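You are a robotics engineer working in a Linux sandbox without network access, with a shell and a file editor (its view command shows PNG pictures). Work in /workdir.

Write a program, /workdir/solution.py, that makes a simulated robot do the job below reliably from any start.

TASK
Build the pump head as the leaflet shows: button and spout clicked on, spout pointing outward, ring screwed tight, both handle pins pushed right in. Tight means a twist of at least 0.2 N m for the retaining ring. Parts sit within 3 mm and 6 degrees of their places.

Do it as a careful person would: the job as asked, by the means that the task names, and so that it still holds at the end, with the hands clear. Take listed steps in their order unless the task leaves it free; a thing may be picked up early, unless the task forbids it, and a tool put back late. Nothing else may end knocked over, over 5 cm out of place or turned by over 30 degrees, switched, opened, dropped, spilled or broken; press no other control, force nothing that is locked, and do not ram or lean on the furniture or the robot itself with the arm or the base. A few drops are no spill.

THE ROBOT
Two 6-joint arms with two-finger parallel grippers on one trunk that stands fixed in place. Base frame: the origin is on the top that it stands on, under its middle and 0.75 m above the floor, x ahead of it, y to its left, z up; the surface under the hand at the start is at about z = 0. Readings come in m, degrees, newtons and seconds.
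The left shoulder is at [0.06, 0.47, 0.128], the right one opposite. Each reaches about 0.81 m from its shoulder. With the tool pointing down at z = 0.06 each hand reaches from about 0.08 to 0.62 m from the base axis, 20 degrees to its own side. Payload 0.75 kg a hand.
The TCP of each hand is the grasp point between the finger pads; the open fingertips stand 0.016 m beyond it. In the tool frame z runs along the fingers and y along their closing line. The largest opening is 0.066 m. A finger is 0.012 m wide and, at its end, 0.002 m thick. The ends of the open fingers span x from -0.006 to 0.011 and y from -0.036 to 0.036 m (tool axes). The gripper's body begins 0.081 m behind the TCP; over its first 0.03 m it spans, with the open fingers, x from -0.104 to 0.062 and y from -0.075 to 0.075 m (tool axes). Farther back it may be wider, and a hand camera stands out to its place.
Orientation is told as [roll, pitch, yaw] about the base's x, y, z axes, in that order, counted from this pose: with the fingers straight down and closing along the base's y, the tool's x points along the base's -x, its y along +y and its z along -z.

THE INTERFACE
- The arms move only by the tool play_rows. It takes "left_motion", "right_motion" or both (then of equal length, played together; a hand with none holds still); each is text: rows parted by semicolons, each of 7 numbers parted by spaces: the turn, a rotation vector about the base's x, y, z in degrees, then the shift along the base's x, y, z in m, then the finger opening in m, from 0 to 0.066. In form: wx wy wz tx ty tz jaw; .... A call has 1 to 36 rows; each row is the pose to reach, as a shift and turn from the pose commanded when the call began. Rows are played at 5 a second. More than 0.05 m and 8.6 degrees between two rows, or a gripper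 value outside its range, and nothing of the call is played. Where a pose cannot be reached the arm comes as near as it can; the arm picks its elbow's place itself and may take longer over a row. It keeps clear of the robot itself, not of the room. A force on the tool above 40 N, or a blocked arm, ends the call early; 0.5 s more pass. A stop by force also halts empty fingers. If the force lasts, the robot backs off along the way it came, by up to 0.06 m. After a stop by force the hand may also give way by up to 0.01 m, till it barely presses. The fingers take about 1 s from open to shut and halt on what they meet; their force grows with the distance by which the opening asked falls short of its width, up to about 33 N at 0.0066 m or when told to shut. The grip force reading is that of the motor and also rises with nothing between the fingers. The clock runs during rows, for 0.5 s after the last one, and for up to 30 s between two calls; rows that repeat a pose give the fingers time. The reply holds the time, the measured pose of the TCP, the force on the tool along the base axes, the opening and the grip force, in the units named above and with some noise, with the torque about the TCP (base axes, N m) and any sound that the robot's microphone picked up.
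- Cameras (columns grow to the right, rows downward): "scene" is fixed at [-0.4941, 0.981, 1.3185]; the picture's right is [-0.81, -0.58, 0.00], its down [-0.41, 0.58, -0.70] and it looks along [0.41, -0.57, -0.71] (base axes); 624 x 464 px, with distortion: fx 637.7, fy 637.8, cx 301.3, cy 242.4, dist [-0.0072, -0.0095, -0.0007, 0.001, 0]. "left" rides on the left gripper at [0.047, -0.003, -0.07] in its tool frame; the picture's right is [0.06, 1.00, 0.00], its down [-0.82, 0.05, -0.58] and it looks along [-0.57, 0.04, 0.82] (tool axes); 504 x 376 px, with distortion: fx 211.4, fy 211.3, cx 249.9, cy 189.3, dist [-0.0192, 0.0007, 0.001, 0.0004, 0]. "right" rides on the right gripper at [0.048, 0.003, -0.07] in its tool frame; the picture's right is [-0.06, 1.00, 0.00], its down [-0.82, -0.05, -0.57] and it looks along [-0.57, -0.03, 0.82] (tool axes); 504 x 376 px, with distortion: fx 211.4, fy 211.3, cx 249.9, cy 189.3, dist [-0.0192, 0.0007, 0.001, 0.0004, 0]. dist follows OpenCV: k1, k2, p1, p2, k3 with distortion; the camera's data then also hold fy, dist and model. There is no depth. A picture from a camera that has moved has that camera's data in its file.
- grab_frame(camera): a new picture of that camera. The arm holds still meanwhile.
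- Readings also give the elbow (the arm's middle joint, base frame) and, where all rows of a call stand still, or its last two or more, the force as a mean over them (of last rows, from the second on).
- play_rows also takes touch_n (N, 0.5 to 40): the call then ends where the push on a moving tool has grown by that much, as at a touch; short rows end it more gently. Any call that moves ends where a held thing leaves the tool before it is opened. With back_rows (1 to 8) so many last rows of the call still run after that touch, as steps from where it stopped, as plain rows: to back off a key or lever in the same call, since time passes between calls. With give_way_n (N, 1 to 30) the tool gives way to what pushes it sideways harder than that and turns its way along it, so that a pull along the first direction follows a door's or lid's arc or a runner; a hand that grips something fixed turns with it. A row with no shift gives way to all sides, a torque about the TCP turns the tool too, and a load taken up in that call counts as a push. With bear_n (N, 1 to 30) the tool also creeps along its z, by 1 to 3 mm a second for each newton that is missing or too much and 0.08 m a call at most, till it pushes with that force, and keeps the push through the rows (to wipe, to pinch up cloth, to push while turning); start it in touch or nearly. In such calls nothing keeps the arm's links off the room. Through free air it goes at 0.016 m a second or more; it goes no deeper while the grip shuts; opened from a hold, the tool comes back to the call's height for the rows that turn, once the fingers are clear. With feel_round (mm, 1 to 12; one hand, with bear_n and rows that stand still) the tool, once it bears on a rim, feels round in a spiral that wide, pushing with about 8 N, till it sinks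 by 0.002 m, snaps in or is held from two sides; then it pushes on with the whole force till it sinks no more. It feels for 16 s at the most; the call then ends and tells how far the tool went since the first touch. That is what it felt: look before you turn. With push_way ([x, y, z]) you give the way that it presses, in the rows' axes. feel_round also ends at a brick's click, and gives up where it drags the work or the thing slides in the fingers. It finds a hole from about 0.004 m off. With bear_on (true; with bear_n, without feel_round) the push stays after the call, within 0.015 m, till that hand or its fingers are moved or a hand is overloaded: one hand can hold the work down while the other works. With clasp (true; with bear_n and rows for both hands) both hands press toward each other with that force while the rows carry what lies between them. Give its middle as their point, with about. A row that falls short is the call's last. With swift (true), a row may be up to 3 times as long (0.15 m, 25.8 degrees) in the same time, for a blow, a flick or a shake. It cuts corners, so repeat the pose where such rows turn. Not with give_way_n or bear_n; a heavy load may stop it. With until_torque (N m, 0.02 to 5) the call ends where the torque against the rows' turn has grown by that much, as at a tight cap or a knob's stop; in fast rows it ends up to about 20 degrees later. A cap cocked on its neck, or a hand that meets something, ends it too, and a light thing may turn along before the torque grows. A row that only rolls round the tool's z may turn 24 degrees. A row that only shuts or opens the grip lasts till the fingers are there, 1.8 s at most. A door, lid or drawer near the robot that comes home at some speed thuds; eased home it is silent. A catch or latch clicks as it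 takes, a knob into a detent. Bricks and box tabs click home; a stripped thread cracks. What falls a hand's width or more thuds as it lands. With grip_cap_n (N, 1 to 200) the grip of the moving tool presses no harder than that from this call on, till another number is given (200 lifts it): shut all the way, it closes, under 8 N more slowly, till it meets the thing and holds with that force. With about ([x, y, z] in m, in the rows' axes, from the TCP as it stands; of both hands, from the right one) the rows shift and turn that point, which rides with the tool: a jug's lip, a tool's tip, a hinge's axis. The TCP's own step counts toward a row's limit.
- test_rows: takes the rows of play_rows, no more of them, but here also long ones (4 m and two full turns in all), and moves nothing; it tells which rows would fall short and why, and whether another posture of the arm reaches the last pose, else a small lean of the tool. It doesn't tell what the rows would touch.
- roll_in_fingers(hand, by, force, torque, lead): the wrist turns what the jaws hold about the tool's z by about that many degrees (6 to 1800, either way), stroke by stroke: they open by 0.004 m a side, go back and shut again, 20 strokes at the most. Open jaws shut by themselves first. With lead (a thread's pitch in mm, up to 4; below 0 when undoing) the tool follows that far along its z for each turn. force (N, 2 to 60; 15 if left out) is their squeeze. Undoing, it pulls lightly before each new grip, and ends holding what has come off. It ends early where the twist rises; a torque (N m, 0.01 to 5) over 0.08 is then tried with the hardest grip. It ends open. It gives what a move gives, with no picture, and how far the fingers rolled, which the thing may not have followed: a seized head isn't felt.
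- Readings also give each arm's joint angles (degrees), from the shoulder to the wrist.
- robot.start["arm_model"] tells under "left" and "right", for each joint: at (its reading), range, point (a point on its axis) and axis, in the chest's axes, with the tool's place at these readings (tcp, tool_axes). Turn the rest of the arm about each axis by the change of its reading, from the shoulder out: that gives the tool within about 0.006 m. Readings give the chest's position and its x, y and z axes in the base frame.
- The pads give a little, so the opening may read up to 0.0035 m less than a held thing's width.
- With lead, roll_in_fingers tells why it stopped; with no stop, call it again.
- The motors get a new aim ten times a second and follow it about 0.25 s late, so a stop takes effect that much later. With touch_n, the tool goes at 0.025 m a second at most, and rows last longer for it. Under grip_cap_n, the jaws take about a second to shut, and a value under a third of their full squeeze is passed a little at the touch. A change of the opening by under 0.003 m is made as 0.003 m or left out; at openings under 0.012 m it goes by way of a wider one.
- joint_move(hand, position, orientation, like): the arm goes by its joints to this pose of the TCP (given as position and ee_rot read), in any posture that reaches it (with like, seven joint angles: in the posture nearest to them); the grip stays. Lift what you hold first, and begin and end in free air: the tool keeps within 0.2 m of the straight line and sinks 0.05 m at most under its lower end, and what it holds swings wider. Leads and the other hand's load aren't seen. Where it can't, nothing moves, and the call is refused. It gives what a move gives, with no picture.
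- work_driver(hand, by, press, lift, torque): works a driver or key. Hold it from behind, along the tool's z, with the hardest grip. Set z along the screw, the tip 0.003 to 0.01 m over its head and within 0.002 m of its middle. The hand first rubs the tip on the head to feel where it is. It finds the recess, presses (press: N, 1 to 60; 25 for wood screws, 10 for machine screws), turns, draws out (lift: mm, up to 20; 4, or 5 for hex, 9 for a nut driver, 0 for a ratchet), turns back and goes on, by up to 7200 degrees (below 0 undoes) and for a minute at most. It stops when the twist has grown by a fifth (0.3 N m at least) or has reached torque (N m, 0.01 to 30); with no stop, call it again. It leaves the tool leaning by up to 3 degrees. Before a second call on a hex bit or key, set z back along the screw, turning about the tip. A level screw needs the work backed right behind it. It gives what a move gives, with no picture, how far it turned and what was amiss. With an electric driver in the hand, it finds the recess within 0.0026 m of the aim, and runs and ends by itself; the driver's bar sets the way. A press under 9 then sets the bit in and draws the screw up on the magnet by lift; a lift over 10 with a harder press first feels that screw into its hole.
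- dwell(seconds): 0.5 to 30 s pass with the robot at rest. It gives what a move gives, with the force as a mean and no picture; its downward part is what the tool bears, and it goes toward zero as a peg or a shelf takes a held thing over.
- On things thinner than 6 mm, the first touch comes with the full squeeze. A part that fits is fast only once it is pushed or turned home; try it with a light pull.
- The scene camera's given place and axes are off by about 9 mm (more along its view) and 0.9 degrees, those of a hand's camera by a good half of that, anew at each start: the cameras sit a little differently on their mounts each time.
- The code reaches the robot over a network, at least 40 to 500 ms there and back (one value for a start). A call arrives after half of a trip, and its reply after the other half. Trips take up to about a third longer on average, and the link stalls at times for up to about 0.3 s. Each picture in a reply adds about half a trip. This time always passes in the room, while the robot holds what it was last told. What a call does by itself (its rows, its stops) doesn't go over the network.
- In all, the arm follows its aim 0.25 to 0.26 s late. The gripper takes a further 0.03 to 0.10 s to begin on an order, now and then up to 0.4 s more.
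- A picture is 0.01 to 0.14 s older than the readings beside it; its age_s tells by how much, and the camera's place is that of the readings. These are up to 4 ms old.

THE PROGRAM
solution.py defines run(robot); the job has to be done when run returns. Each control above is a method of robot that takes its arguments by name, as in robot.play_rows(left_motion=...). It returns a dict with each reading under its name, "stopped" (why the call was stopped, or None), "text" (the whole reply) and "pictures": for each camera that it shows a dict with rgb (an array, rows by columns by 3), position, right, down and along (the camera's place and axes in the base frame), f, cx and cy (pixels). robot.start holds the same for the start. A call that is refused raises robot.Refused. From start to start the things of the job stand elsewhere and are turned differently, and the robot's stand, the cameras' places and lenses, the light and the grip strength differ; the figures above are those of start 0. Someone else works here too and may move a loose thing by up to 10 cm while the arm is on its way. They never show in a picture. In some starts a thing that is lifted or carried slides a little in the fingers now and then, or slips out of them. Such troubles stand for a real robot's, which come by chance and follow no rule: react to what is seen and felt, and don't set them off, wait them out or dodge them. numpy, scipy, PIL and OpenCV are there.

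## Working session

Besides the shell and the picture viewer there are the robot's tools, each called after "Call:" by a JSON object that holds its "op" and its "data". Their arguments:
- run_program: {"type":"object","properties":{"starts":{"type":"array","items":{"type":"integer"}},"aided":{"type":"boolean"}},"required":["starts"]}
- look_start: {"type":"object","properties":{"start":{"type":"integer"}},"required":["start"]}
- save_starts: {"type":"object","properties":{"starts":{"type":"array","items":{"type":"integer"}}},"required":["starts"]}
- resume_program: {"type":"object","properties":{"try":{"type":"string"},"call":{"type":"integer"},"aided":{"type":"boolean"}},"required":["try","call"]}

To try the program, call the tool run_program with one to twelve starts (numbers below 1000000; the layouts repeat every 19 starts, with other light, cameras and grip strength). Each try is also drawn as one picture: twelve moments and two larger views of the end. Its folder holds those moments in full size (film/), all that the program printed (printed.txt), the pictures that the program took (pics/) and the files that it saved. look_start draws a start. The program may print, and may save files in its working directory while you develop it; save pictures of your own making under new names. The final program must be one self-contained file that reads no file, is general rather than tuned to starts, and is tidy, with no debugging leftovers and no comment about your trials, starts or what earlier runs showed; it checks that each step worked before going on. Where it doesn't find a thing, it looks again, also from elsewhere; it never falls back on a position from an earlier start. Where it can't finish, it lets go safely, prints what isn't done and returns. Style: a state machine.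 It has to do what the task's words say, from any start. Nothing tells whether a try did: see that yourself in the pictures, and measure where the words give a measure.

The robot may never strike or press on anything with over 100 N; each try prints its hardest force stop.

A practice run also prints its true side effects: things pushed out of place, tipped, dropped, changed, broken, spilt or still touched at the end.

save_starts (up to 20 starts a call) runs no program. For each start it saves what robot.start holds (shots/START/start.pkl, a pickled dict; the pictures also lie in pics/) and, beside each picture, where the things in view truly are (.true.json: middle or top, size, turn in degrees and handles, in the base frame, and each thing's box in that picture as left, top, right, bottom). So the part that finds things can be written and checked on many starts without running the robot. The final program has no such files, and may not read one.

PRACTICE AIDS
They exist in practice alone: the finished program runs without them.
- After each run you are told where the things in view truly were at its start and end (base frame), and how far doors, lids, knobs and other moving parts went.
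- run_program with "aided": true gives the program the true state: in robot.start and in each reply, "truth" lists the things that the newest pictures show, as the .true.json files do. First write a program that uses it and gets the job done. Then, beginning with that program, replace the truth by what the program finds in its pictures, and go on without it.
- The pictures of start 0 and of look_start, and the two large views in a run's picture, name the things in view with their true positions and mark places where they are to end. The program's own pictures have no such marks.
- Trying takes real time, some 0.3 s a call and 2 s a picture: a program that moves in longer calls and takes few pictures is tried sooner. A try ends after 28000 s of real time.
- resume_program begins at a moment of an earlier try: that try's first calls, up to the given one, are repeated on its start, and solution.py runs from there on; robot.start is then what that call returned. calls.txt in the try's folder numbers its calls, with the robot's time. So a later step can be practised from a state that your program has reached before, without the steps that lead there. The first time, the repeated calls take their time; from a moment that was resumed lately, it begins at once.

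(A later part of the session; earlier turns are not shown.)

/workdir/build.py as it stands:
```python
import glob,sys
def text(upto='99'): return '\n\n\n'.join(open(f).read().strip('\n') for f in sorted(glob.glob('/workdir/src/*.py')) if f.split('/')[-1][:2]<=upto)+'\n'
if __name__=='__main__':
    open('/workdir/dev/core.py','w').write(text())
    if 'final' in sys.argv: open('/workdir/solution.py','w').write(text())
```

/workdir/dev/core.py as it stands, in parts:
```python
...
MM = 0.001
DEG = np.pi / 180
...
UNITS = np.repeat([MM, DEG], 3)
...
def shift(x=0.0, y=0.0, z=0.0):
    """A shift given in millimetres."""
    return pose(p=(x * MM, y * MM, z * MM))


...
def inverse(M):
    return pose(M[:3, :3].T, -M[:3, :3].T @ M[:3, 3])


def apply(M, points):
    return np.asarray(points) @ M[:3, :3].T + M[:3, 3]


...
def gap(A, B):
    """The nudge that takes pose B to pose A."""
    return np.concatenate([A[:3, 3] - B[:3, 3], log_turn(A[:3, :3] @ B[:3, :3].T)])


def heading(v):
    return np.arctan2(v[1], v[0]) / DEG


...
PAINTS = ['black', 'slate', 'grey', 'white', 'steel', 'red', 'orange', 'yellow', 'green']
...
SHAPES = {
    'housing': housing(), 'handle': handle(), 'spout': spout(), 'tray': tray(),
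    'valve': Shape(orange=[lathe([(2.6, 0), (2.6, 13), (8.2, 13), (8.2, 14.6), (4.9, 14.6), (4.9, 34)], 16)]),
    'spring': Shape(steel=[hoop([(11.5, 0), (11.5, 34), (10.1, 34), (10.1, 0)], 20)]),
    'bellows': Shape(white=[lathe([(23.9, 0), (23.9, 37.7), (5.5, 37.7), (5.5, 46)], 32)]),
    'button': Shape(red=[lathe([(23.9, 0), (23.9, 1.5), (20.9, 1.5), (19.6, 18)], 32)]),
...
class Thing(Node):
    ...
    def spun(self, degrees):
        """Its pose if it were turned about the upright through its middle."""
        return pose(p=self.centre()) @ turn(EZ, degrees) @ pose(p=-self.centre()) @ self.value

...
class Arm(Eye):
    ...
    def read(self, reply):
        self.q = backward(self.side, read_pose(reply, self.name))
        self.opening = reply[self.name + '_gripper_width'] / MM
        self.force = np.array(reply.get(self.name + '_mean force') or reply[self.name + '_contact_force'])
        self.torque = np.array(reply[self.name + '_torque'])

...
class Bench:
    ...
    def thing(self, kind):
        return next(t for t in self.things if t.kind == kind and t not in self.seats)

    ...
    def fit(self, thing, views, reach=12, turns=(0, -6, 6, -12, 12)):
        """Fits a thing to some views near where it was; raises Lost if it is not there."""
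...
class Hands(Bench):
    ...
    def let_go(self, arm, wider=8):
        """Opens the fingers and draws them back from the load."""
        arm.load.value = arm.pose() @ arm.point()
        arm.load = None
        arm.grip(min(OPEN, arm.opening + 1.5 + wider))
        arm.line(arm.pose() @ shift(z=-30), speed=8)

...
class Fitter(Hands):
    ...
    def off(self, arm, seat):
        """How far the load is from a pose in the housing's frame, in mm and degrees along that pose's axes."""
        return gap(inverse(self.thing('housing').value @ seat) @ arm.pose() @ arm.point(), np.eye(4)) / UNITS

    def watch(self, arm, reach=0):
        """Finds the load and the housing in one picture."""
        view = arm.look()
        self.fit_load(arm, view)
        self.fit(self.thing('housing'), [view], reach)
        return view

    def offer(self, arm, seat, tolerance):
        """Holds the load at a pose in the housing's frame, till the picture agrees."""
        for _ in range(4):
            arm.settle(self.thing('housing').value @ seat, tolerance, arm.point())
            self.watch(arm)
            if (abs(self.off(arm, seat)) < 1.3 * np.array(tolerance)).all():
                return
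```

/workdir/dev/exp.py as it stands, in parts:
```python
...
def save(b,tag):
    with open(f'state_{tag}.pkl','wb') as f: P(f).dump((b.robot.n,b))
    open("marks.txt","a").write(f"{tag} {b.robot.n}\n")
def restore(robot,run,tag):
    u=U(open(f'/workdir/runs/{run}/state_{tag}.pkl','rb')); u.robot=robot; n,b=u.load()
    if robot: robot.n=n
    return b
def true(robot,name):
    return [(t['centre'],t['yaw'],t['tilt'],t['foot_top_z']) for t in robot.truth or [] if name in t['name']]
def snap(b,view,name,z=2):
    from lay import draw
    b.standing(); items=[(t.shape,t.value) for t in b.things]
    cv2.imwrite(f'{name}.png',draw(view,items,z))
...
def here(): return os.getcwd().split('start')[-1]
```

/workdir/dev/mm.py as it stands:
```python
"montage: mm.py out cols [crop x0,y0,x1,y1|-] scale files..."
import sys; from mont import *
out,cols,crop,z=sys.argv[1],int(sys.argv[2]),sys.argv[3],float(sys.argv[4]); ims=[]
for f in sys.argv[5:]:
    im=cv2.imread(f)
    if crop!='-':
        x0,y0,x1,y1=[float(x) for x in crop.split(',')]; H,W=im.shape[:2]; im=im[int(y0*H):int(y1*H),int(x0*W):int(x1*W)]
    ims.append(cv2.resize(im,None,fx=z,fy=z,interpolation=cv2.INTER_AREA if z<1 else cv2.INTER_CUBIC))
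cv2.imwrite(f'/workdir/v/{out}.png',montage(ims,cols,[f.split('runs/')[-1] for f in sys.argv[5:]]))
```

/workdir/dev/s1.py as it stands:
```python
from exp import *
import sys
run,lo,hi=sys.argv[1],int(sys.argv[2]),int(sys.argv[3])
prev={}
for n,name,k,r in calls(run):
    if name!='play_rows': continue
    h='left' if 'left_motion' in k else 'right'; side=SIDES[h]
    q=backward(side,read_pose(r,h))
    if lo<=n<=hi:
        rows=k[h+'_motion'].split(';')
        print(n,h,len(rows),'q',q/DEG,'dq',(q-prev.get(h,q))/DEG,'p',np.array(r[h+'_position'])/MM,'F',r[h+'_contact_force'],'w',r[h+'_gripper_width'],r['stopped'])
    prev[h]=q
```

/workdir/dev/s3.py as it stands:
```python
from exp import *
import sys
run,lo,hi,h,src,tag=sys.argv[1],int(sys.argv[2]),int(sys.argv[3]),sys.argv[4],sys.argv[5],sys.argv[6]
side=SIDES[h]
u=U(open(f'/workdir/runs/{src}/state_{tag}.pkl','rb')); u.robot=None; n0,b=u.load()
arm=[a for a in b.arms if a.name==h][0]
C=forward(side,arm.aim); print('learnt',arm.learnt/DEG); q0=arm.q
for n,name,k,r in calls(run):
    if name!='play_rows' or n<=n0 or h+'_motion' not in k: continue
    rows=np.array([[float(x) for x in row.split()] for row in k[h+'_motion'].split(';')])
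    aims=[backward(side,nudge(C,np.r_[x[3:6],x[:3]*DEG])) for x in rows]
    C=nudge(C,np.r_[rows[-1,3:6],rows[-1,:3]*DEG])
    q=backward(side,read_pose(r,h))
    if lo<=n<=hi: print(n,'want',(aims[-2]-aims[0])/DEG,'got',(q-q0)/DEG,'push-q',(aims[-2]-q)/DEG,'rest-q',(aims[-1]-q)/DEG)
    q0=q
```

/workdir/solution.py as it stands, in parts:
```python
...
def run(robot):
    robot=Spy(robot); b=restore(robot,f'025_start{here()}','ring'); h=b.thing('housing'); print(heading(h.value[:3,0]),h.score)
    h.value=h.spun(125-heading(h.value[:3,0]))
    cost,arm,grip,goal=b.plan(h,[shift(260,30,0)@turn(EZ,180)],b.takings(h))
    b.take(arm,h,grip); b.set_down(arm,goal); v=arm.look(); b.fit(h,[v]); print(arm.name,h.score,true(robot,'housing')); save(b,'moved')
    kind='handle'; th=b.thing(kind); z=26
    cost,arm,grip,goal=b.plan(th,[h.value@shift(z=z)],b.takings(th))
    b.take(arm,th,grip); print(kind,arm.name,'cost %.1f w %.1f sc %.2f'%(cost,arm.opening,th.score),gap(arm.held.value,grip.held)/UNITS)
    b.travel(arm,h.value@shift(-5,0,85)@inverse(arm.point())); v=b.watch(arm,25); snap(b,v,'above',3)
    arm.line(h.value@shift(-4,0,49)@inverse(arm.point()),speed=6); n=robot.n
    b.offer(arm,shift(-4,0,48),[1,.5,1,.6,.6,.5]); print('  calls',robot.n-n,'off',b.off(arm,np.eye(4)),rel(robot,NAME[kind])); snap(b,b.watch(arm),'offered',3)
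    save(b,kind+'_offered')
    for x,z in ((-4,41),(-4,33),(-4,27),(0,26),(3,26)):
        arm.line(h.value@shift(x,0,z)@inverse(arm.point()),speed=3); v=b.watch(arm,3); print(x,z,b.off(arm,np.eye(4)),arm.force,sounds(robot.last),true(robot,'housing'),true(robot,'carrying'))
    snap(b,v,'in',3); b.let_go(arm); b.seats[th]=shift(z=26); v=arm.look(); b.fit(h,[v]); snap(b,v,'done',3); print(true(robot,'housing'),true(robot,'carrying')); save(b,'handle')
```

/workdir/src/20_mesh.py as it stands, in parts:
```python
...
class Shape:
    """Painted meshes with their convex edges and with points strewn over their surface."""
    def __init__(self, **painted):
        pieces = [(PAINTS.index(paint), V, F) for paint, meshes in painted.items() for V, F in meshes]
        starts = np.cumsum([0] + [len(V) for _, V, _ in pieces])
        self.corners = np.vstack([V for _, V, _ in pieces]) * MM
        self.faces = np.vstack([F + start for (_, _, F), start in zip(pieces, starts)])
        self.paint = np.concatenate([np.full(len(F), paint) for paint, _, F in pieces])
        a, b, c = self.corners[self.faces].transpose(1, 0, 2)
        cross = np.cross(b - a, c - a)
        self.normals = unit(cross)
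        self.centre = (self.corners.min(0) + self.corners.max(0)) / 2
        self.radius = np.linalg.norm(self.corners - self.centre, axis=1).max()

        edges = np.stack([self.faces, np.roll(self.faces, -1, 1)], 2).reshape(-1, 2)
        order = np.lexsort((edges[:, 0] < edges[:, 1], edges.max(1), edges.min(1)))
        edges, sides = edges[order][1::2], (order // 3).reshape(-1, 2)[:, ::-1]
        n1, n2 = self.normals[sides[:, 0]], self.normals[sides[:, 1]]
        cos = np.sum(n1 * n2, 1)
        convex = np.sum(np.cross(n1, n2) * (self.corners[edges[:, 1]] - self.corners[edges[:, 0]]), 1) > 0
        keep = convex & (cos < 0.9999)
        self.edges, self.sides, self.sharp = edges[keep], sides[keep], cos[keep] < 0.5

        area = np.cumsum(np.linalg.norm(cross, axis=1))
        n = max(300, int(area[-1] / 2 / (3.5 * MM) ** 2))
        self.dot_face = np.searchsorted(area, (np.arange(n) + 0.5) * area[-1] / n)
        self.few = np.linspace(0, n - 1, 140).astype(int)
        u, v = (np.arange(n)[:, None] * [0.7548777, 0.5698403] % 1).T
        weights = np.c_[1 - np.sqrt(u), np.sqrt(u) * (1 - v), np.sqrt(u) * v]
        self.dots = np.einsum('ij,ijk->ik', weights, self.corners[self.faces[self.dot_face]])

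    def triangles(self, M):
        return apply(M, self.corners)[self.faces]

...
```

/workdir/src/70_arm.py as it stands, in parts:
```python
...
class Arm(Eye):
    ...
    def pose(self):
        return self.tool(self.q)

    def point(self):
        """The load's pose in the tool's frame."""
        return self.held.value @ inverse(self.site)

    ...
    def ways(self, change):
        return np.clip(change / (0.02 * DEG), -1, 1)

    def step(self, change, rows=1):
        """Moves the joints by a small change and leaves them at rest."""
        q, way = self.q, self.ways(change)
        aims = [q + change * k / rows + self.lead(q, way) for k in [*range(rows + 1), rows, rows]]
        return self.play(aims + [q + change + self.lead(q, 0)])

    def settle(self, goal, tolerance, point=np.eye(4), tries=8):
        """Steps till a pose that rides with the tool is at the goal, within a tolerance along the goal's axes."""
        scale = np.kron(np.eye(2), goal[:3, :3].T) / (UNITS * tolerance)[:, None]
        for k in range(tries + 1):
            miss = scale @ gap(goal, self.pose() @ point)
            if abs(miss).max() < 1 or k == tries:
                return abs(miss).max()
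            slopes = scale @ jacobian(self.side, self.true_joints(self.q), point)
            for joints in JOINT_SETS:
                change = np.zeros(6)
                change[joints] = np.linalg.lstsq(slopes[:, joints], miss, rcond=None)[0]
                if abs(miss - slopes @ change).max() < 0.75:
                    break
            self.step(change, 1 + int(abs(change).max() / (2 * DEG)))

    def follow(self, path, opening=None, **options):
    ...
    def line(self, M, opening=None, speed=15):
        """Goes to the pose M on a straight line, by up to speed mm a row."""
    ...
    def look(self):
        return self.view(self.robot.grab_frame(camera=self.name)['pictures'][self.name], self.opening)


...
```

Call:
{"op": "resume_program", "data": {"try": "025_start4", "call": 296, "aided": true}}

```text
start 4: the program crashed; ended at 584 s after 16 calls; force stops 0; side effects: pump button is still touched; picture: runs/026_start4/film.png
truly, at the start (base frame, m): pump housing middle [0.251, 0.019, 0.027], turned -162.0 degrees; air valve middle [0.448, 0.151, 0.017], turned 93.0 degrees; pump spring middle [0.443, 0.255, 0.017], turned -100.0 degrees; pump bellows middle [0.189, -0.279, 0.023], turned 105.0 degrees; carrying handle middle [0.376, -0.186, 0.008], turned 180.0 degrees; handle pin middle [0.366, 0.246, 0.016], turned 93.0 degrees; handle pin middle [0.366, 0.171, 0.016], turned 93.0 degrees; pump button middle [0.148, -0.152, 0.009], turned 45.0 degrees; retaining ring middle [0.289, -0.298, 0.01], turned 61.0 degrees; pouring spout middle [0.224, 0.321, 0.007], turned 3.0 degrees; leaflet middle [0.607, -0.027, 0.133], turned -93.0 degrees
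truly, at the end (base frame, m): pump housing middle [0.248, 0.015, 0.027], turned -112.0 degrees; carrying handle middle [0.376, -0.186, 0.008], turned 180.0 degrees; handle pin middle [0.366, 0.246, 0.016], turned 93.0 degrees; handle pin middle [0.366, 0.171, 0.016], turned 93.0 degrees; pump button middle [0.249, 0.015, 0.068], turned 70.0 degrees; retaining ring middle [0.248, 0.015, 0.059], turned 95.0 degrees; pouring spout middle [0.224, 0.321, 0.007], turned 3.0 degrees; leaflet middle [0.607, -0.027, 0.133], turned -93.0 degrees
122.2273898111127 0.436289311009805
Traceback (most recent call last):
  File "solution.py", line 7, in run
    b.take(arm,h,grip); b.set_down(arm,goal); v=arm.look(); b.fit(h,[v]); print(arm.name,h.score,true(robot,'housing')); save(b,'moved')
                        ~~~~~~~~~~^^^^^^^^^^
  File "/workdir/dev/core.py", line 1398, in set_down
    self.travel(arm, shift(z=18) @ goal @ inverse(arm.point()))
    ~~~~~~~~~~~^^^^^^^^^^^^^^^^^^^^^^^^^^^^^^^^^^^^^^^^^^^^^^^^
  File "/workdir/dev/core.py", line 1282, in travel
    return arm.swing(*corners, opening=opening)
           ~~~~~~~~~^^^^^^^^^^^^^^^^^^^^^^^^^^^
  File "/workdir/dev/core.py", line 1028, in swing
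    self.follow(joint_path([self.q, *corners]), opening, swift=True)
    ~~~~~~~~~~~^^^^^^^^^^^^^^^^^^^^^^^^^^^^^^^^^^^^^^^^^^^^^^^^^^^^^
  File "/workdir/dev/core.py", line 1024, in follow
    raise Trouble(f"the {self.name} arm was stopped: {reply['stopped']}")
core.Trouble: the left arm was stopped: stopped in row 10 (left hand): the held thing left the tool; the commanded pose is now the measured one
```

```bash
cd /workdir/dev && python3 s1.py 026_start4 296 315; ls ../runs/026_start4/pics; python3 mm.py a 3 - 1 ../runs/026_start4/pics/*left.png ../runs/026_start4/film/*1[01]*.png
```

```text
297 right 12 q [ 52.29  16.07  81.6    1.56  83.21 112.18] dq [0. 0. 0. 0. 0. 0.] p [ 321.5 -122.9  160.2] F [6.2, 9.0, 1.0] w 0.0661 None
298 right 12 q [ 18.32 -11.65 102.05   1.46  90.56  33.14] dq [-33.97 -27.71  20.44  -0.1    7.35 -79.05] p [ 337.9 -372.6  232.2] F [6.7, 2.3, 2.7] w 0.0661 None
299 right 12 q [  4.44 -22.51 110.22   1.52  93.26   1.23] dq [-13.88 -10.87   8.17   0.06   2.7  -31.91] p [ 295.4 -446.4  240.4] F [1.6, -0.8, 0.8] w 0.0661 None
300 left 12 q [ 18.19 -10.6   99.58   1.55  92.94  17.46] dq [0. 0. 0. 0. 0. 0.] p [340.1 372.3 239.7] F [-5.9, 2.0, -3.9] w 0.0661 None
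301 left 12 q [51.07 17.87 74.25  1.34 90.27 62.32] dq [ 32.88  28.48 -25.34  -0.21  -2.67  44.86] p [333.  124.6 184.7] F [-6.6, 7.3, -1.5] w 0.0661 None
302 left 12 q [69.24 33.22 61.21  1.6  87.84 87.42] dq [ 18.17  15.35 -13.04   0.26  -2.43  25.1 ] p [233.9  -4.6 123.7] F [-4.5, 12.7, -2.6] w 0.0661 None
303 left 3 q [69.99 33.65 60.75  1.65 87.94 88.57] dq [ 0.75  0.43 -0.46  0.04  0.1   1.15] p [228.   -8.2 122.3] F [-2.1, 3.4, -2.4] w 0.0661 None
305 left 6 q [68.4  34.09 65.55  1.58 82.75 86.63] dq [-1.6   0.44  4.8  -0.06 -5.19 -1.94] p [240.8  -1.5  93.4] F [1.6, -4.9, 0.3] w 0.0661 None
307 left 6 q [68.54 34.07 66.99  1.52 80.83 86.75] dq [ 0.14 -0.02  1.43 -0.06 -1.92  0.11] p [240.   -2.2  86.1] F [-1.6, 2.2, -1.1] w 0.0661 None
308 left 7 q [68.5  35.16 67.98  1.52 79.23 86.95] dq [-0.04  1.09  1.   -0.01 -1.59  0.21] p [240.4  -2.1  71.3] F [-2.1, 3.8, -1.9] w 0.0661 None
309 left 3 q [68.49 35.13 68.    1.51 79.25 86.95] dq [-0.   -0.03  0.01 -0.    0.02 -0.  ] p [240.4  -2.   71.5] F [0.2, -1.0, 0.4] w 0.0597 None
310 left 8 q [68.46 34.53 65.76  1.56 82.79 86.97] dq [-0.04 -0.6  -2.24  0.05  3.54  0.02] p [239.9  -0.4  88.5] F [-0.4, -1.4, -2.5] w 0.0597 None
312 left 12 q [ 64.8   27.78  77.15   1.58  77.36 136.14] dq [-3.65 -6.74 11.39  0.02 -5.43 49.17] p [257.1  38.4  88.9] F [3.3, -4.7, 1.6] w 0.0371 stopped in row 10 (left hand): the held thing left the tool; the commanded pose is now the measured one
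343_right.json
343_right.png
352_left.json
352_left.png
354_left.json
354_left.png
359_left.json
359_left.png
```

View /workdir/v/a.png

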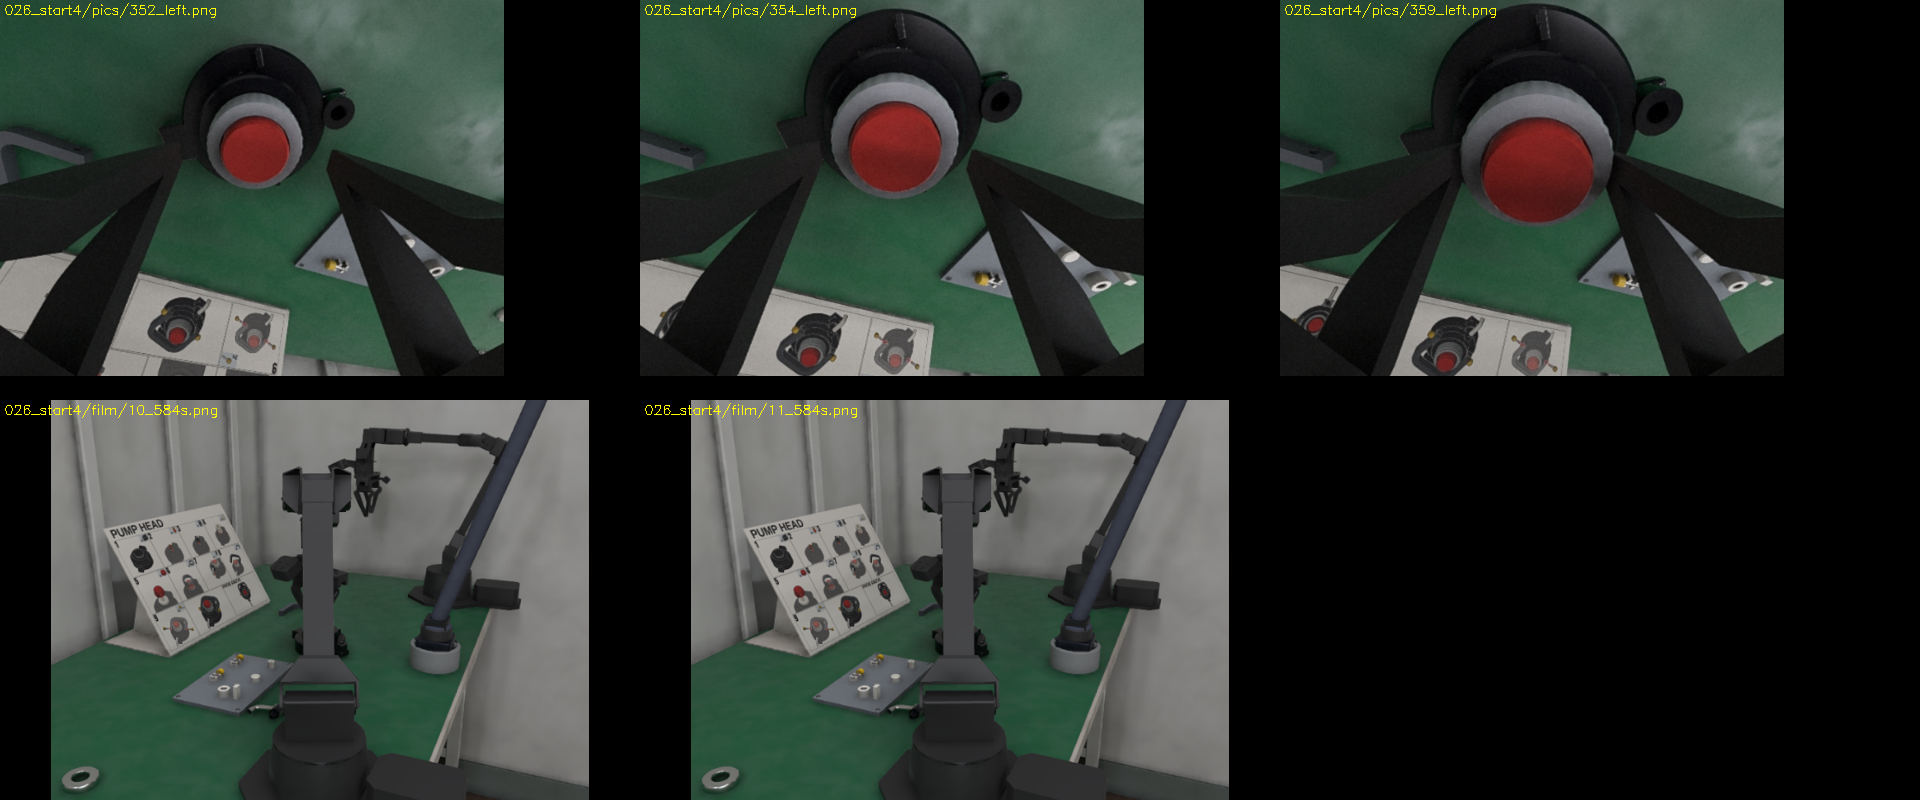

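```bash
cd /workdir && python3 - <<'E'
s=open('solution.py').read()
a=s.index("    h.value=h.spun(125"); b=s.index("    kind='handle'")
open('solution.py','w').write(s[:a]+s[b:])
E
```

```text
(no output)
```

Call:
{"op": "resume_program", "data": {"try": "025_start4", "call": 296, "aided": true}}

```text
start 4: the program crashed; ended at 598 s after 29 calls; force stops 0; side effects: pump handle is still touched; picture: runs/027_start4/film.png
truly, at the start (base frame, m): pump housing middle [0.251, 0.019, 0.027], turned -162.0 degrees; air valve middle [0.448, 0.151, 0.017], turned 93.0 degrees; pump spring middle [0.443, 0.255, 0.017], turned -100.0 degrees; pump bellows middle [0.189, -0.279, 0.023], turned 105.0 degrees; carrying handle middle [0.376, -0.186, 0.008], turned 180.0 degrees; handle pin middle [0.366, 0.246, 0.016], turned 93.0 degrees; handle pin middle [0.366, 0.171, 0.016], turned 93.0 degrees; pump button middle [0.148, -0.152, 0.009], turned 45.0 degrees; retaining ring middle [0.289, -0.298, 0.01], turned 61.0 degrees; pouring spout middle [0.224, 0.321, 0.007], turned 3.0 degrees; leaflet middle [0.607, -0.027, 0.133], turned -93.0 degrees
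truly, at the end (base frame, m): pump housing middle [0.234, -0.011, 0.027], turned -145.0 degrees; carrying handle middle [0.25, -0.044, 0.046], turned -150.0 degrees; handle pin middle [0.366, 0.246, 0.016], turned 93.0 degrees; handle pin middle [0.366, 0.171, 0.016], turned 93.0 degrees; pump button middle [0.234, -0.012, 0.067], turned 32.0 degrees; retaining ring middle [0.234, -0.011, 0.059], turned 62.0 degrees; pouring spout middle [0.224, 0.321, 0.007], turned 3.0 degrees; bezel ring middle [0.369, 0.59, 0.006], turned -90.0 degrees; push button middle [0.274, 0.636, 0.008], turned -90.0 degrees; leaflet middle [0.607, -0.027, 0.133], turned -93.0 degrees; bezel ring middle [0.369, 0.675, 0.006], turned -90.0 degrees
122.2273898111127 0.436289311009805
handle right cost 2.2 w 11.6 sc 0.47 [ 0.45  0.2  -0.36  0.23  0.16  0.22]
  calls 9 off [-3.84  0.51 48.79 -0.29 -0.02  0.5 ] ([17.0, -31.0], 0, [0.047, 0.064])
-4 41 [-0.24  0.37 43.32 -0.45 -0.32  1.97] [-2.8 -5.6 -1.8] ['taken'] [([0.234, -0.011, 0.027], -145.0, 0, [0.0, 0.054])] [([0.25, -0.042, 0.051], -149.0, 2, [0.042, 0.06])]
Traceback (most recent call last):
  File "solution.py", line 13, in run
    arm.line(h.value@shift(x,0,z)@inverse(arm.point()),speed=3); v=b.watch(arm,3); print(x,z,b.off(arm,np.eye(4)),arm.force,sounds(robot.last),true(robot,'housing'),true(robot,'carrying'))
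                                                                   ~~~~~~~^^^^^^^
  File "/workdir/dev/core.py", line 1417, in watch
    self.fit(self.thing('housing'), [view], reach)
    ~~~~~~~~^^^^^^^^^^^^^^^^^^^^^^^^^^^^^^^^^^^^^^
  File "/workdir/dev/core.py", line 1237, in fit
    raise Lost(thing)
core.Lost: the housing is not where it was
```

```bash
cd /workdir/dev && python3 s1.py 027_start4 313 330; ls ../runs/027_start4/pics; L=$(ls ../runs/027_start4/pics/*right.png | tail -1); python3 -c "
import cv2; im=cv2.imread('$L'); cv2.imwrite('/tmp/l.png',cv2.resize((255*(im/255.)**.6).astype('uint8'),None,fx=3,fy=3,interpolation=cv2.INTER_CUBIC))"; python3 mm.py a 2 0.1,0,1,0.75 0.7 ../runs/027_start4/{above,offered}.png /tmp/l.png
```

```text
313 right 5 q [60.86 23.4  88.62  1.74 68.77 29.73] dq [-0.01  0.   -0.02 -0.    0.02 -0.01] p [273.8 -74.9  67.6] F [1.4, 3.2, -0.3] w 0.0116 None
314 right 5 q [60.88 23.35 88.71  1.69 68.65 29.77] dq [ 0.02 -0.05  0.09 -0.05 -0.12  0.04] p [273.8 -74.9  67.6] F [3.4, 4.9, 0.7] w 0.0116 None
315 right 5 q [60.88 23.34 88.7   1.69 68.67 29.77] dq [ 0.   -0.01 -0.01 -0.    0.02  0.  ] p [273.8 -74.9  67.7] F [2.1, 4.9, -0.1] w 0.0116 None
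316 right 5 q [60.89 23.33 88.71  1.69 68.66 29.78] dq [ 0.01 -0.01  0.01  0.   -0.01  0.01] p [273.7 -74.9  67.7] F [3.5, 5.0, 0.2] w 0.0116 None
317 right 5 q [60.89 23.33 88.71  1.69 68.66 29.78] dq [0. 0. 0. 0. 0. 0.] p [273.7 -74.9  67.7] F [1.1, 1.2, 0.2] w 0.0116 None
318 right 5 q [60.88 23.33 88.68  1.69 68.7  29.77] dq [-0.01 -0.01 -0.03 -0.    0.04 -0.01] p [273.8 -74.9  67.9] F [-0.1, 0.9, -1.1] w 0.0116 None
319 right 5 q [60.83 23.3  88.75  1.73 68.53 29.7 ] dq [-0.05 -0.03  0.06  0.04 -0.17 -0.07] p [274.2 -74.8  67.8] F [0.5, 1.8, -0.5] w 0.0116 None
322 right 7 q [60.97 23.5  89.67  1.97 67.47 31.62] dq [ 0.14  0.2   0.92  0.24 -1.06  1.92] p [271.8 -75.3  61.8] F [-2.8, -5.6, -1.8] w 0.0116 None
324 right 8 q [60.8  23.67 90.8   2.1  66.06 33.06] dq [-0.17  0.18  1.13  0.13 -1.41  1.43] p [271.9 -77.2  55. ] F [-1.3, -0.9, 1.0] w 0.0122 None
344_right.json
344_right.png
348_right.json
348_right.png
350_right.json
350_right.png
355_right.json
355_right.png
358_right.json
358_right.png
369_right.json
369_right.png
370_right.json
370_right.png
372_right.json
372_right.png
374_right.json
374_right.png
```

View /workdir/v/a.png

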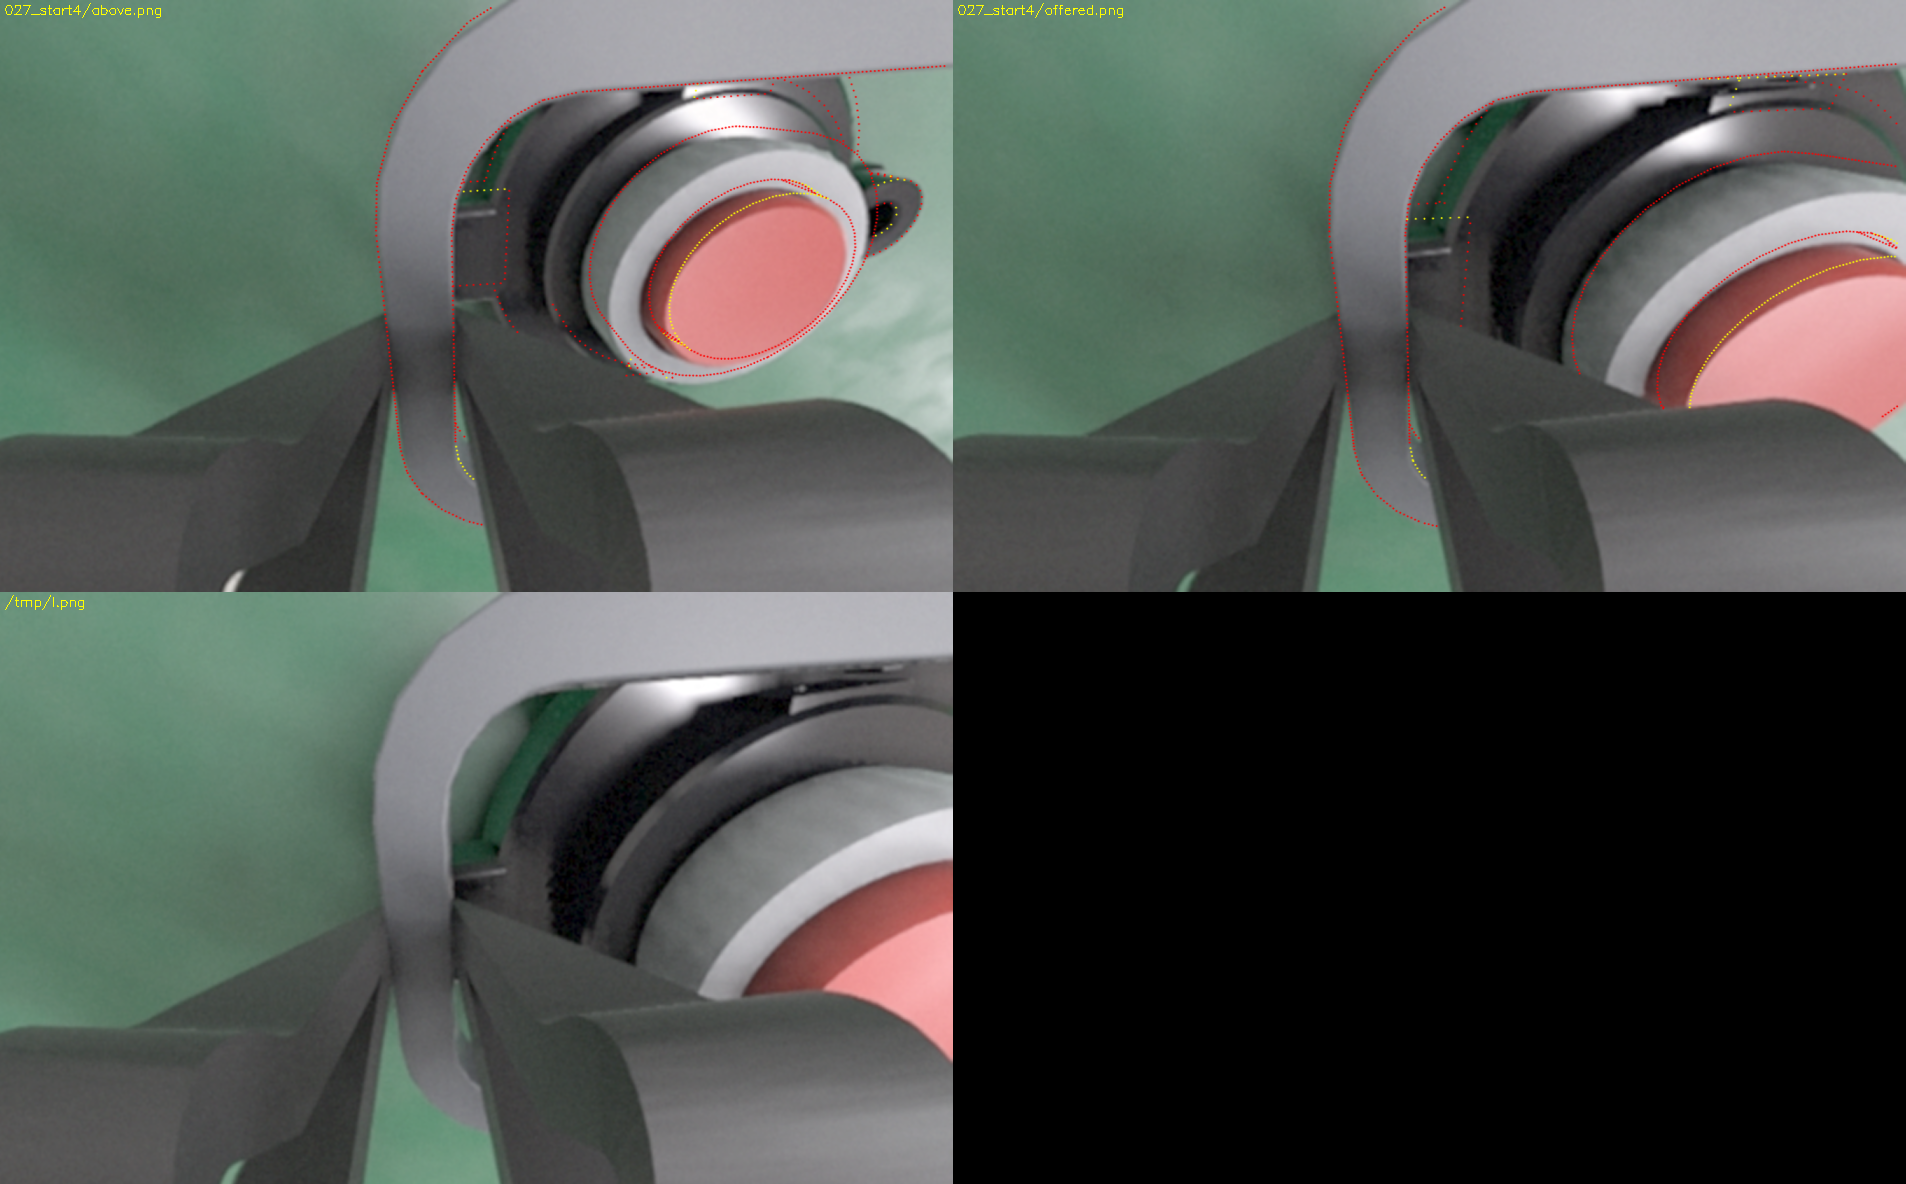

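```bash
cd /workdir/dev && python3 s3.py 027_start4 309 324 right 025_start4 ring 2>&1 | sed 's/learnt.*//' | cut -c1-220 || true; sed -i "s/; print('learnt',arm.learnt\/DEG)//" s3.py; python3 s3.py 027_start4 309 324 right 025_start4 ring
```

```text
Traceback (most recent call last):
  File "/workdir/dev/s3.py", line 7, in <module>
    C=forward(side,arm.aim); print('
                                            ^^^^^^^^^^
AttributeError: 'Arm' object has no attribute '
309 want [ 4.15  1.45 -2.38  0.14  0.91 -1.76] got [ 6.71  2.58 -4.17  0.39  1.64 -3.35] push-q [ 0.27 -0.28 -0.83  0.12  0.16  0.22] rest-q [ 0.14 -1.37 -0.45 -0.01 -0.04  0.36]
311 want [ 0.57  2.2   3.68  0.   -6.2   0.55] got [ 0.63  2.28  3.72 -0.04 -6.18  0.27] push-q [ 0.06 -0.27 -0.01  0.05 -0.21  0.43] rest-q [-0.07 -1.38 -0.39  0.05 -0.01  0.29]
312 want [-0.    0.   -0.   -0.09 -0.11  0.41] got [-0.   -0.01 -0.    0.    0.    0.3 ] push-q [ 0.   -1.29 -0.35 -0.22 -0.32  0.25] rest-q [ 0.   -1.29 -0.35 -0.09 -0.12  0.11]
313 want [ 0.   -0.    0.   -0.1  -0.11  0.11] got [-0.01  0.   -0.02 -0.    0.02 -0.01] push-q [ 0.01 -1.31 -0.32 -0.22 -0.33  0.26] rest-q [ 0.01 -1.31 -0.32 -0.09 -0.13  0.12]
314 want [ 0.    0.   -0.   -0.08 -0.09  0.1 ] got [ 0.02 -0.05  0.09 -0.05 -0.12  0.04] push-q [-0.02 -1.25 -0.43 -0.15 -0.17  0.2 ] rest-q [-0.02 -1.25 -0.43 -0.02  0.03  0.06]
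315 want [ 0.   -0.    0.   -0.08 -0.08  0.12] got [ 0.   -0.01 -0.01 -0.    0.02  0.  ] push-q [-0.   -1.3  -0.34 -0.2  -0.29  0.26] rest-q [-0.   -1.3  -0.34 -0.07 -0.09  0.12]
316 want [ 0.    0.   -0.   -0.08 -0.07  0.12] got [ 0.01 -0.01  0.01  0.   -0.01  0.01] push-q [-0.01 -1.3  -0.36 -0.2  -0.27  0.25] rest-q [-0.01 -1.3  -0.36 -0.07 -0.07  0.11]
317 want [-0.    0.   -0.   -0.1  -0.09  0.14] got [0. 0. 0. 0. 0. 0.] push-q [-0.   -1.3  -0.35 -0.22 -0.28  0.28] rest-q [-0.   -1.3  -0.35 -0.09 -0.08  0.14]
318 want [ 0.   -0.    0.   -0.1  -0.09  0.14] got [-0.01 -0.01 -0.03 -0.    0.04 -0.01] push-q [ 0.01 -1.3  -0.32 -0.22 -0.32  0.29] rest-q [ 0.01 -1.3  -0.32 -0.09 -0.12  0.15]
319 want [ 0.    0.    0.   -0.09 -0.07  0.13] got [-0.05 -0.03  0.06  0.04 -0.17 -0.07] push-q [ 0.05 -1.28 -0.41 -0.26 -0.09  0.34] rest-q [ 0.05 -1.28 -0.41 -0.13  0.11  0.2 ]
322 want [ 0.05  0.44  0.91  0.12 -1.13  1.83] got [ 0.14  0.2   0.92  0.24 -1.06  1.92] push-q [-0.04  0.04  0.01 -0.01 -0.27  0.05] rest-q [-0.09 -1.07 -0.37 -0.12 -0.07 -0.09]
324 want [-0.27  0.47  1.32 -0.02 -1.24  1.7 ] got [-0.17  0.18  1.13  0.13 -1.41  1.43] push-q [-0.23  0.1   0.22 -0.17 -0.03  0.41] rest-q [-0.1  -1.   -0.16 -0.15  0.17  0.27]
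```

```bash
cd /workdir && python3 - <<'E'
def sub(f,*pairs):
    s=open(f).read()
    for a,b in pairs:
        assert a in s,(f,a); s=s.replace(a,b)
    open(f,'w').write(s)
sub('src/20_mesh.py',('''        pieces = [(PAINTS.index(paint), V, F)''','''        self.painted = painted
        pieces = [(PAINTS.index(paint), V, F)'''),
('''    def triangles(self, M):''','''    def joined(self, others):
        """This shape with others, each at its pose."""
        painted = {paint: list(meshes) for paint, meshes in self.painted.items()}
        for shape, M in others:
            for paint, meshes in shape.painted.items():
                painted.setdefault(paint, []).extend((apply(M, V * MM) / MM, F) for V, F in meshes)
        return Shape(**painted)

    def triangles(self, M):'''))
sub('src/70_arm.py',('''        for k in range(tries + 1):
            miss''','''        extra = np.zeros(6)
        for k in range(tries + 1):
            miss'''),
('''            self.step(change, 1 + int(abs(change).max() / (2 * DEG)))
''','''            before = self.q
            self.step(change + extra * self.ways(change), 1 + int(abs(change).max() / (2 * DEG)))
            stuck = (change != 0) & (abs(self.q - before) < 0.04 * DEG)
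            extra = np.where(stuck, np.minimum(extra + 0.07 * DEG, 0.3 * DEG), 0)
'''))
E
cat > dev/ed.py <<'E'
def sub(f,*pairs):
    f='/workdir/src/'+f; s=open(f).read()
    for a,b in pairs:
        assert a in s,(f,a); s=s.replace(a,b)
    open(f,'w').write(s)
def cut(f,a,b,new):
    "replaces from a up to (not including) b"
    f='/workdir/src/'+f; s=open(f).read(); i=s.index(a); j=s.index(b,i) if b else len(s); open(f,'w').write(s[:i]+new+s[j:])
E
python3 build.py; cat > solution.py <<'E'
import sys; sys.path.insert(0,'/workdir/dev')
from exp import *
def merge(b,new={}):
    b.fitted=getattr(b,'fitted',{}); b.fitted.update(b.seats); b.fitted.update(new); b.seats={}
    b.things=[t for t in b.things if t not in b.fitted]
    b.thing('housing').shape=SHAPES['housing'].joined([(SHAPES[t.kind],M) for t,M in b.fitted.items() if t.kind not in('valve','spring')])
def run(robot):
    robot=Spy(robot); b=restore(robot,f'027_start{here()}','handle_offered'); h=b.thing('housing'); merge(b)
    arm=[a for a in b.arms if a.load][0]; th=arm.load
    arm.line(shift(z=35)@arm.pose()); h.value=h.spun(125-heading(h.value[:3,0]))
    v=b.watch(arm,12); snap(b,v,'above',3); print(h.score,heading(h.value[:3,0]),true(robot,'housing'))
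    arm.line(h.value@shift(-4,0,49)@inverse(arm.point()),speed=6); n=robot.n
    b.offer(arm,shift(-4,0,48),[1,.5,1,.6,.6,.5]); print('  calls',robot.n-n,'off',b.off(arm,np.eye(4)),true(robot,'carrying')); snap(b,b.watch(arm),'offered',3)
    for x,z in ((-4,41),(-4,33),(-4,27),(0,26),(3,26)):
        arm.line(h.value@shift(x,0,z)@inverse(arm.point()),speed=3); v=b.watch(arm,3); print(x,z,b.off(arm,np.eye(4)),arm.force,true(robot,'housing'),true(robot,'carrying'))
    snap(b,v,'in',3); b.let_go(arm); v=arm.look(); b.fit(h,[v]); b.fit(th,[v],3); snap(b,v,'done',3); print(gap(inverse(h.value)@th.value,np.eye(4))/UNITS,true(robot,'housing'),true(robot,'carrying')); save(b,'handle')
E
cat runs/027_start4/marks.txt
```

```text
handle_offered 321
```

Call:
{"op": "resume_program", "data": {"try": "027_start4", "call": 321, "aided": true}}

```text
start 4: the program crashed; ended at 623 s after 22 calls; force stops 0; side effects: pump handle is still touched; picture: runs/028_start4/film.png
truly, at the start (base frame, m): pump housing middle [0.251, 0.019, 0.027], turned -162.0 degrees; air valve middle [0.448, 0.151, 0.017], turned 93.0 degrees; pump spring middle [0.443, 0.255, 0.017], turned -100.0 degrees; pump bellows middle [0.189, -0.279, 0.023], turned 105.0 degrees; carrying handle middle [0.376, -0.186, 0.008], turned 180.0 degrees; handle pin middle [0.366, 0.246, 0.016], turned 93.0 degrees; handle pin middle [0.366, 0.171, 0.016], turned 93.0 degrees; pump button middle [0.148, -0.152, 0.009], turned 45.0 degrees; retaining ring middle [0.289, -0.298, 0.01], turned 61.0 degrees; pouring spout middle [0.224, 0.321, 0.007], turned 3.0 degrees; leaflet middle [0.607, -0.027, 0.133], turned -93.0 degrees
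truly, at the end (base frame, m): pump housing middle [0.228, 0.001, 0.027], turned -148.0 degrees; carrying handle middle [0.247, -0.032, 0.037], turned -151.0 degrees; handle pin middle [0.366, 0.246, 0.016], turned 93.0 degrees; handle pin middle [0.366, 0.171, 0.016], turned 93.0 degrees; pump button middle [0.228, 0.0, 0.067], turned 29.0 degrees; retaining ring middle [0.229, 0.001, 0.059], turned 59.0 degrees; pouring spout middle [0.224, 0.321, 0.007], turned 3.0 degrees; bezel ring middle [0.369, 0.59, 0.006], turned -90.0 degrees; push button middle [0.274, 0.636, 0.008], turned -90.0 degrees; bezel ring middle [0.369, 0.675, 0.006], turned -90.0 degrees; leaflet middle [0.607, -0.027, 0.133], turned -93.0 degrees
0.5042517373732713 124.51461824032458 [([0.234, -0.011, 0.027], -145.0, 0, [0.0, 0.054])]
  calls 8 off [-4.6   0.58 48.44 -0.07  0.2   0.56] [([0.254, -0.043, 0.055], -147.0, 0, [0.048, 0.063])]
-4 41 [-3.42 -0.03 41.17 -0.14 -0.05  5.03] [ 2.9  4.6 -0.7] [([0.234, -0.011, 0.027], -145.0, 0, [0.0, 0.054])] [([0.254, -0.042, 0.048], -147.0, 1, [0.04, 0.056])]
-4 33 [-3.9  -0.24 36.82 -0.54 -0.3   4.85] [-0.2 -1.8  0.2] [([0.234, -0.01, 0.027], -147.0, 0, [0.0, 0.054])] [([0.252, -0.043, 0.044], -151.0, 0, [0.036, 0.052])]
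-4 27 [-4.21 -0.55 30.31 -0.28 -0.75  7.28] [ 1.   1.1 -0.1] [([0.233, -0.009, 0.027], -150.0, 0, [0.0, 0.054])] [([0.249, -0.043, 0.04], -155.0, 4, [0.029, 0.051])]
0 26 [ -2.88  -0.46  28.83  -0.24   0.05 -11.38] [5.3 7.5 4.3] [([0.232, -0.004, 0.027], -157.0, 0, [0.0, 0.054])] [([0.244, -0.04, 0.038], -162.0, 3, [0.028, 0.048])]
Traceback (most recent call last):
  File "solution.py", line 15, in run
    arm.line(h.value@shift(x,0,z)@inverse(arm.point()),speed=3); v=b.watch(arm,3); print(x,z,b.off(arm,np.eye(4)),arm.force,true(robot,'housing'),true(robot,'carrying'))
                                                                   ~~~~~~~^^^^^^^
  File "/workdir/dev/core.py", line 1430, in watch
    self.fit(self.thing('housing'), [view], reach)
    ~~~~~~~~^^^^^^^^^^^^^^^^^^^^^^^^^^^^^^^^^^^^^^
  File "/workdir/dev/core.py", line 1250, in fit
    raise Lost(thing)
core.Lost: the housing is not where it was
```

```bash
cd /workdir/dev && L=$(ls ../runs/028_start4/pics/*right.png | tail -2); python3 - $L <<'E'
import cv2,sys
for i,f in enumerate(sys.argv[1:]):
    im=cv2.imread(f); cv2.imwrite(f'/tmp/l{i}.png',cv2.resize((255*(im/255.)**.6).astype('uint8'),None,fx=3,fy=3,interpolation=cv2.INTER_CUBIC))
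E
python3 mm.py a 2 0.3,0,1,0.65 0.8 ../runs/028_start4/{above,offered}.png /tmp/l0.png /tmp/l1.png
```

```text
(no output)
```

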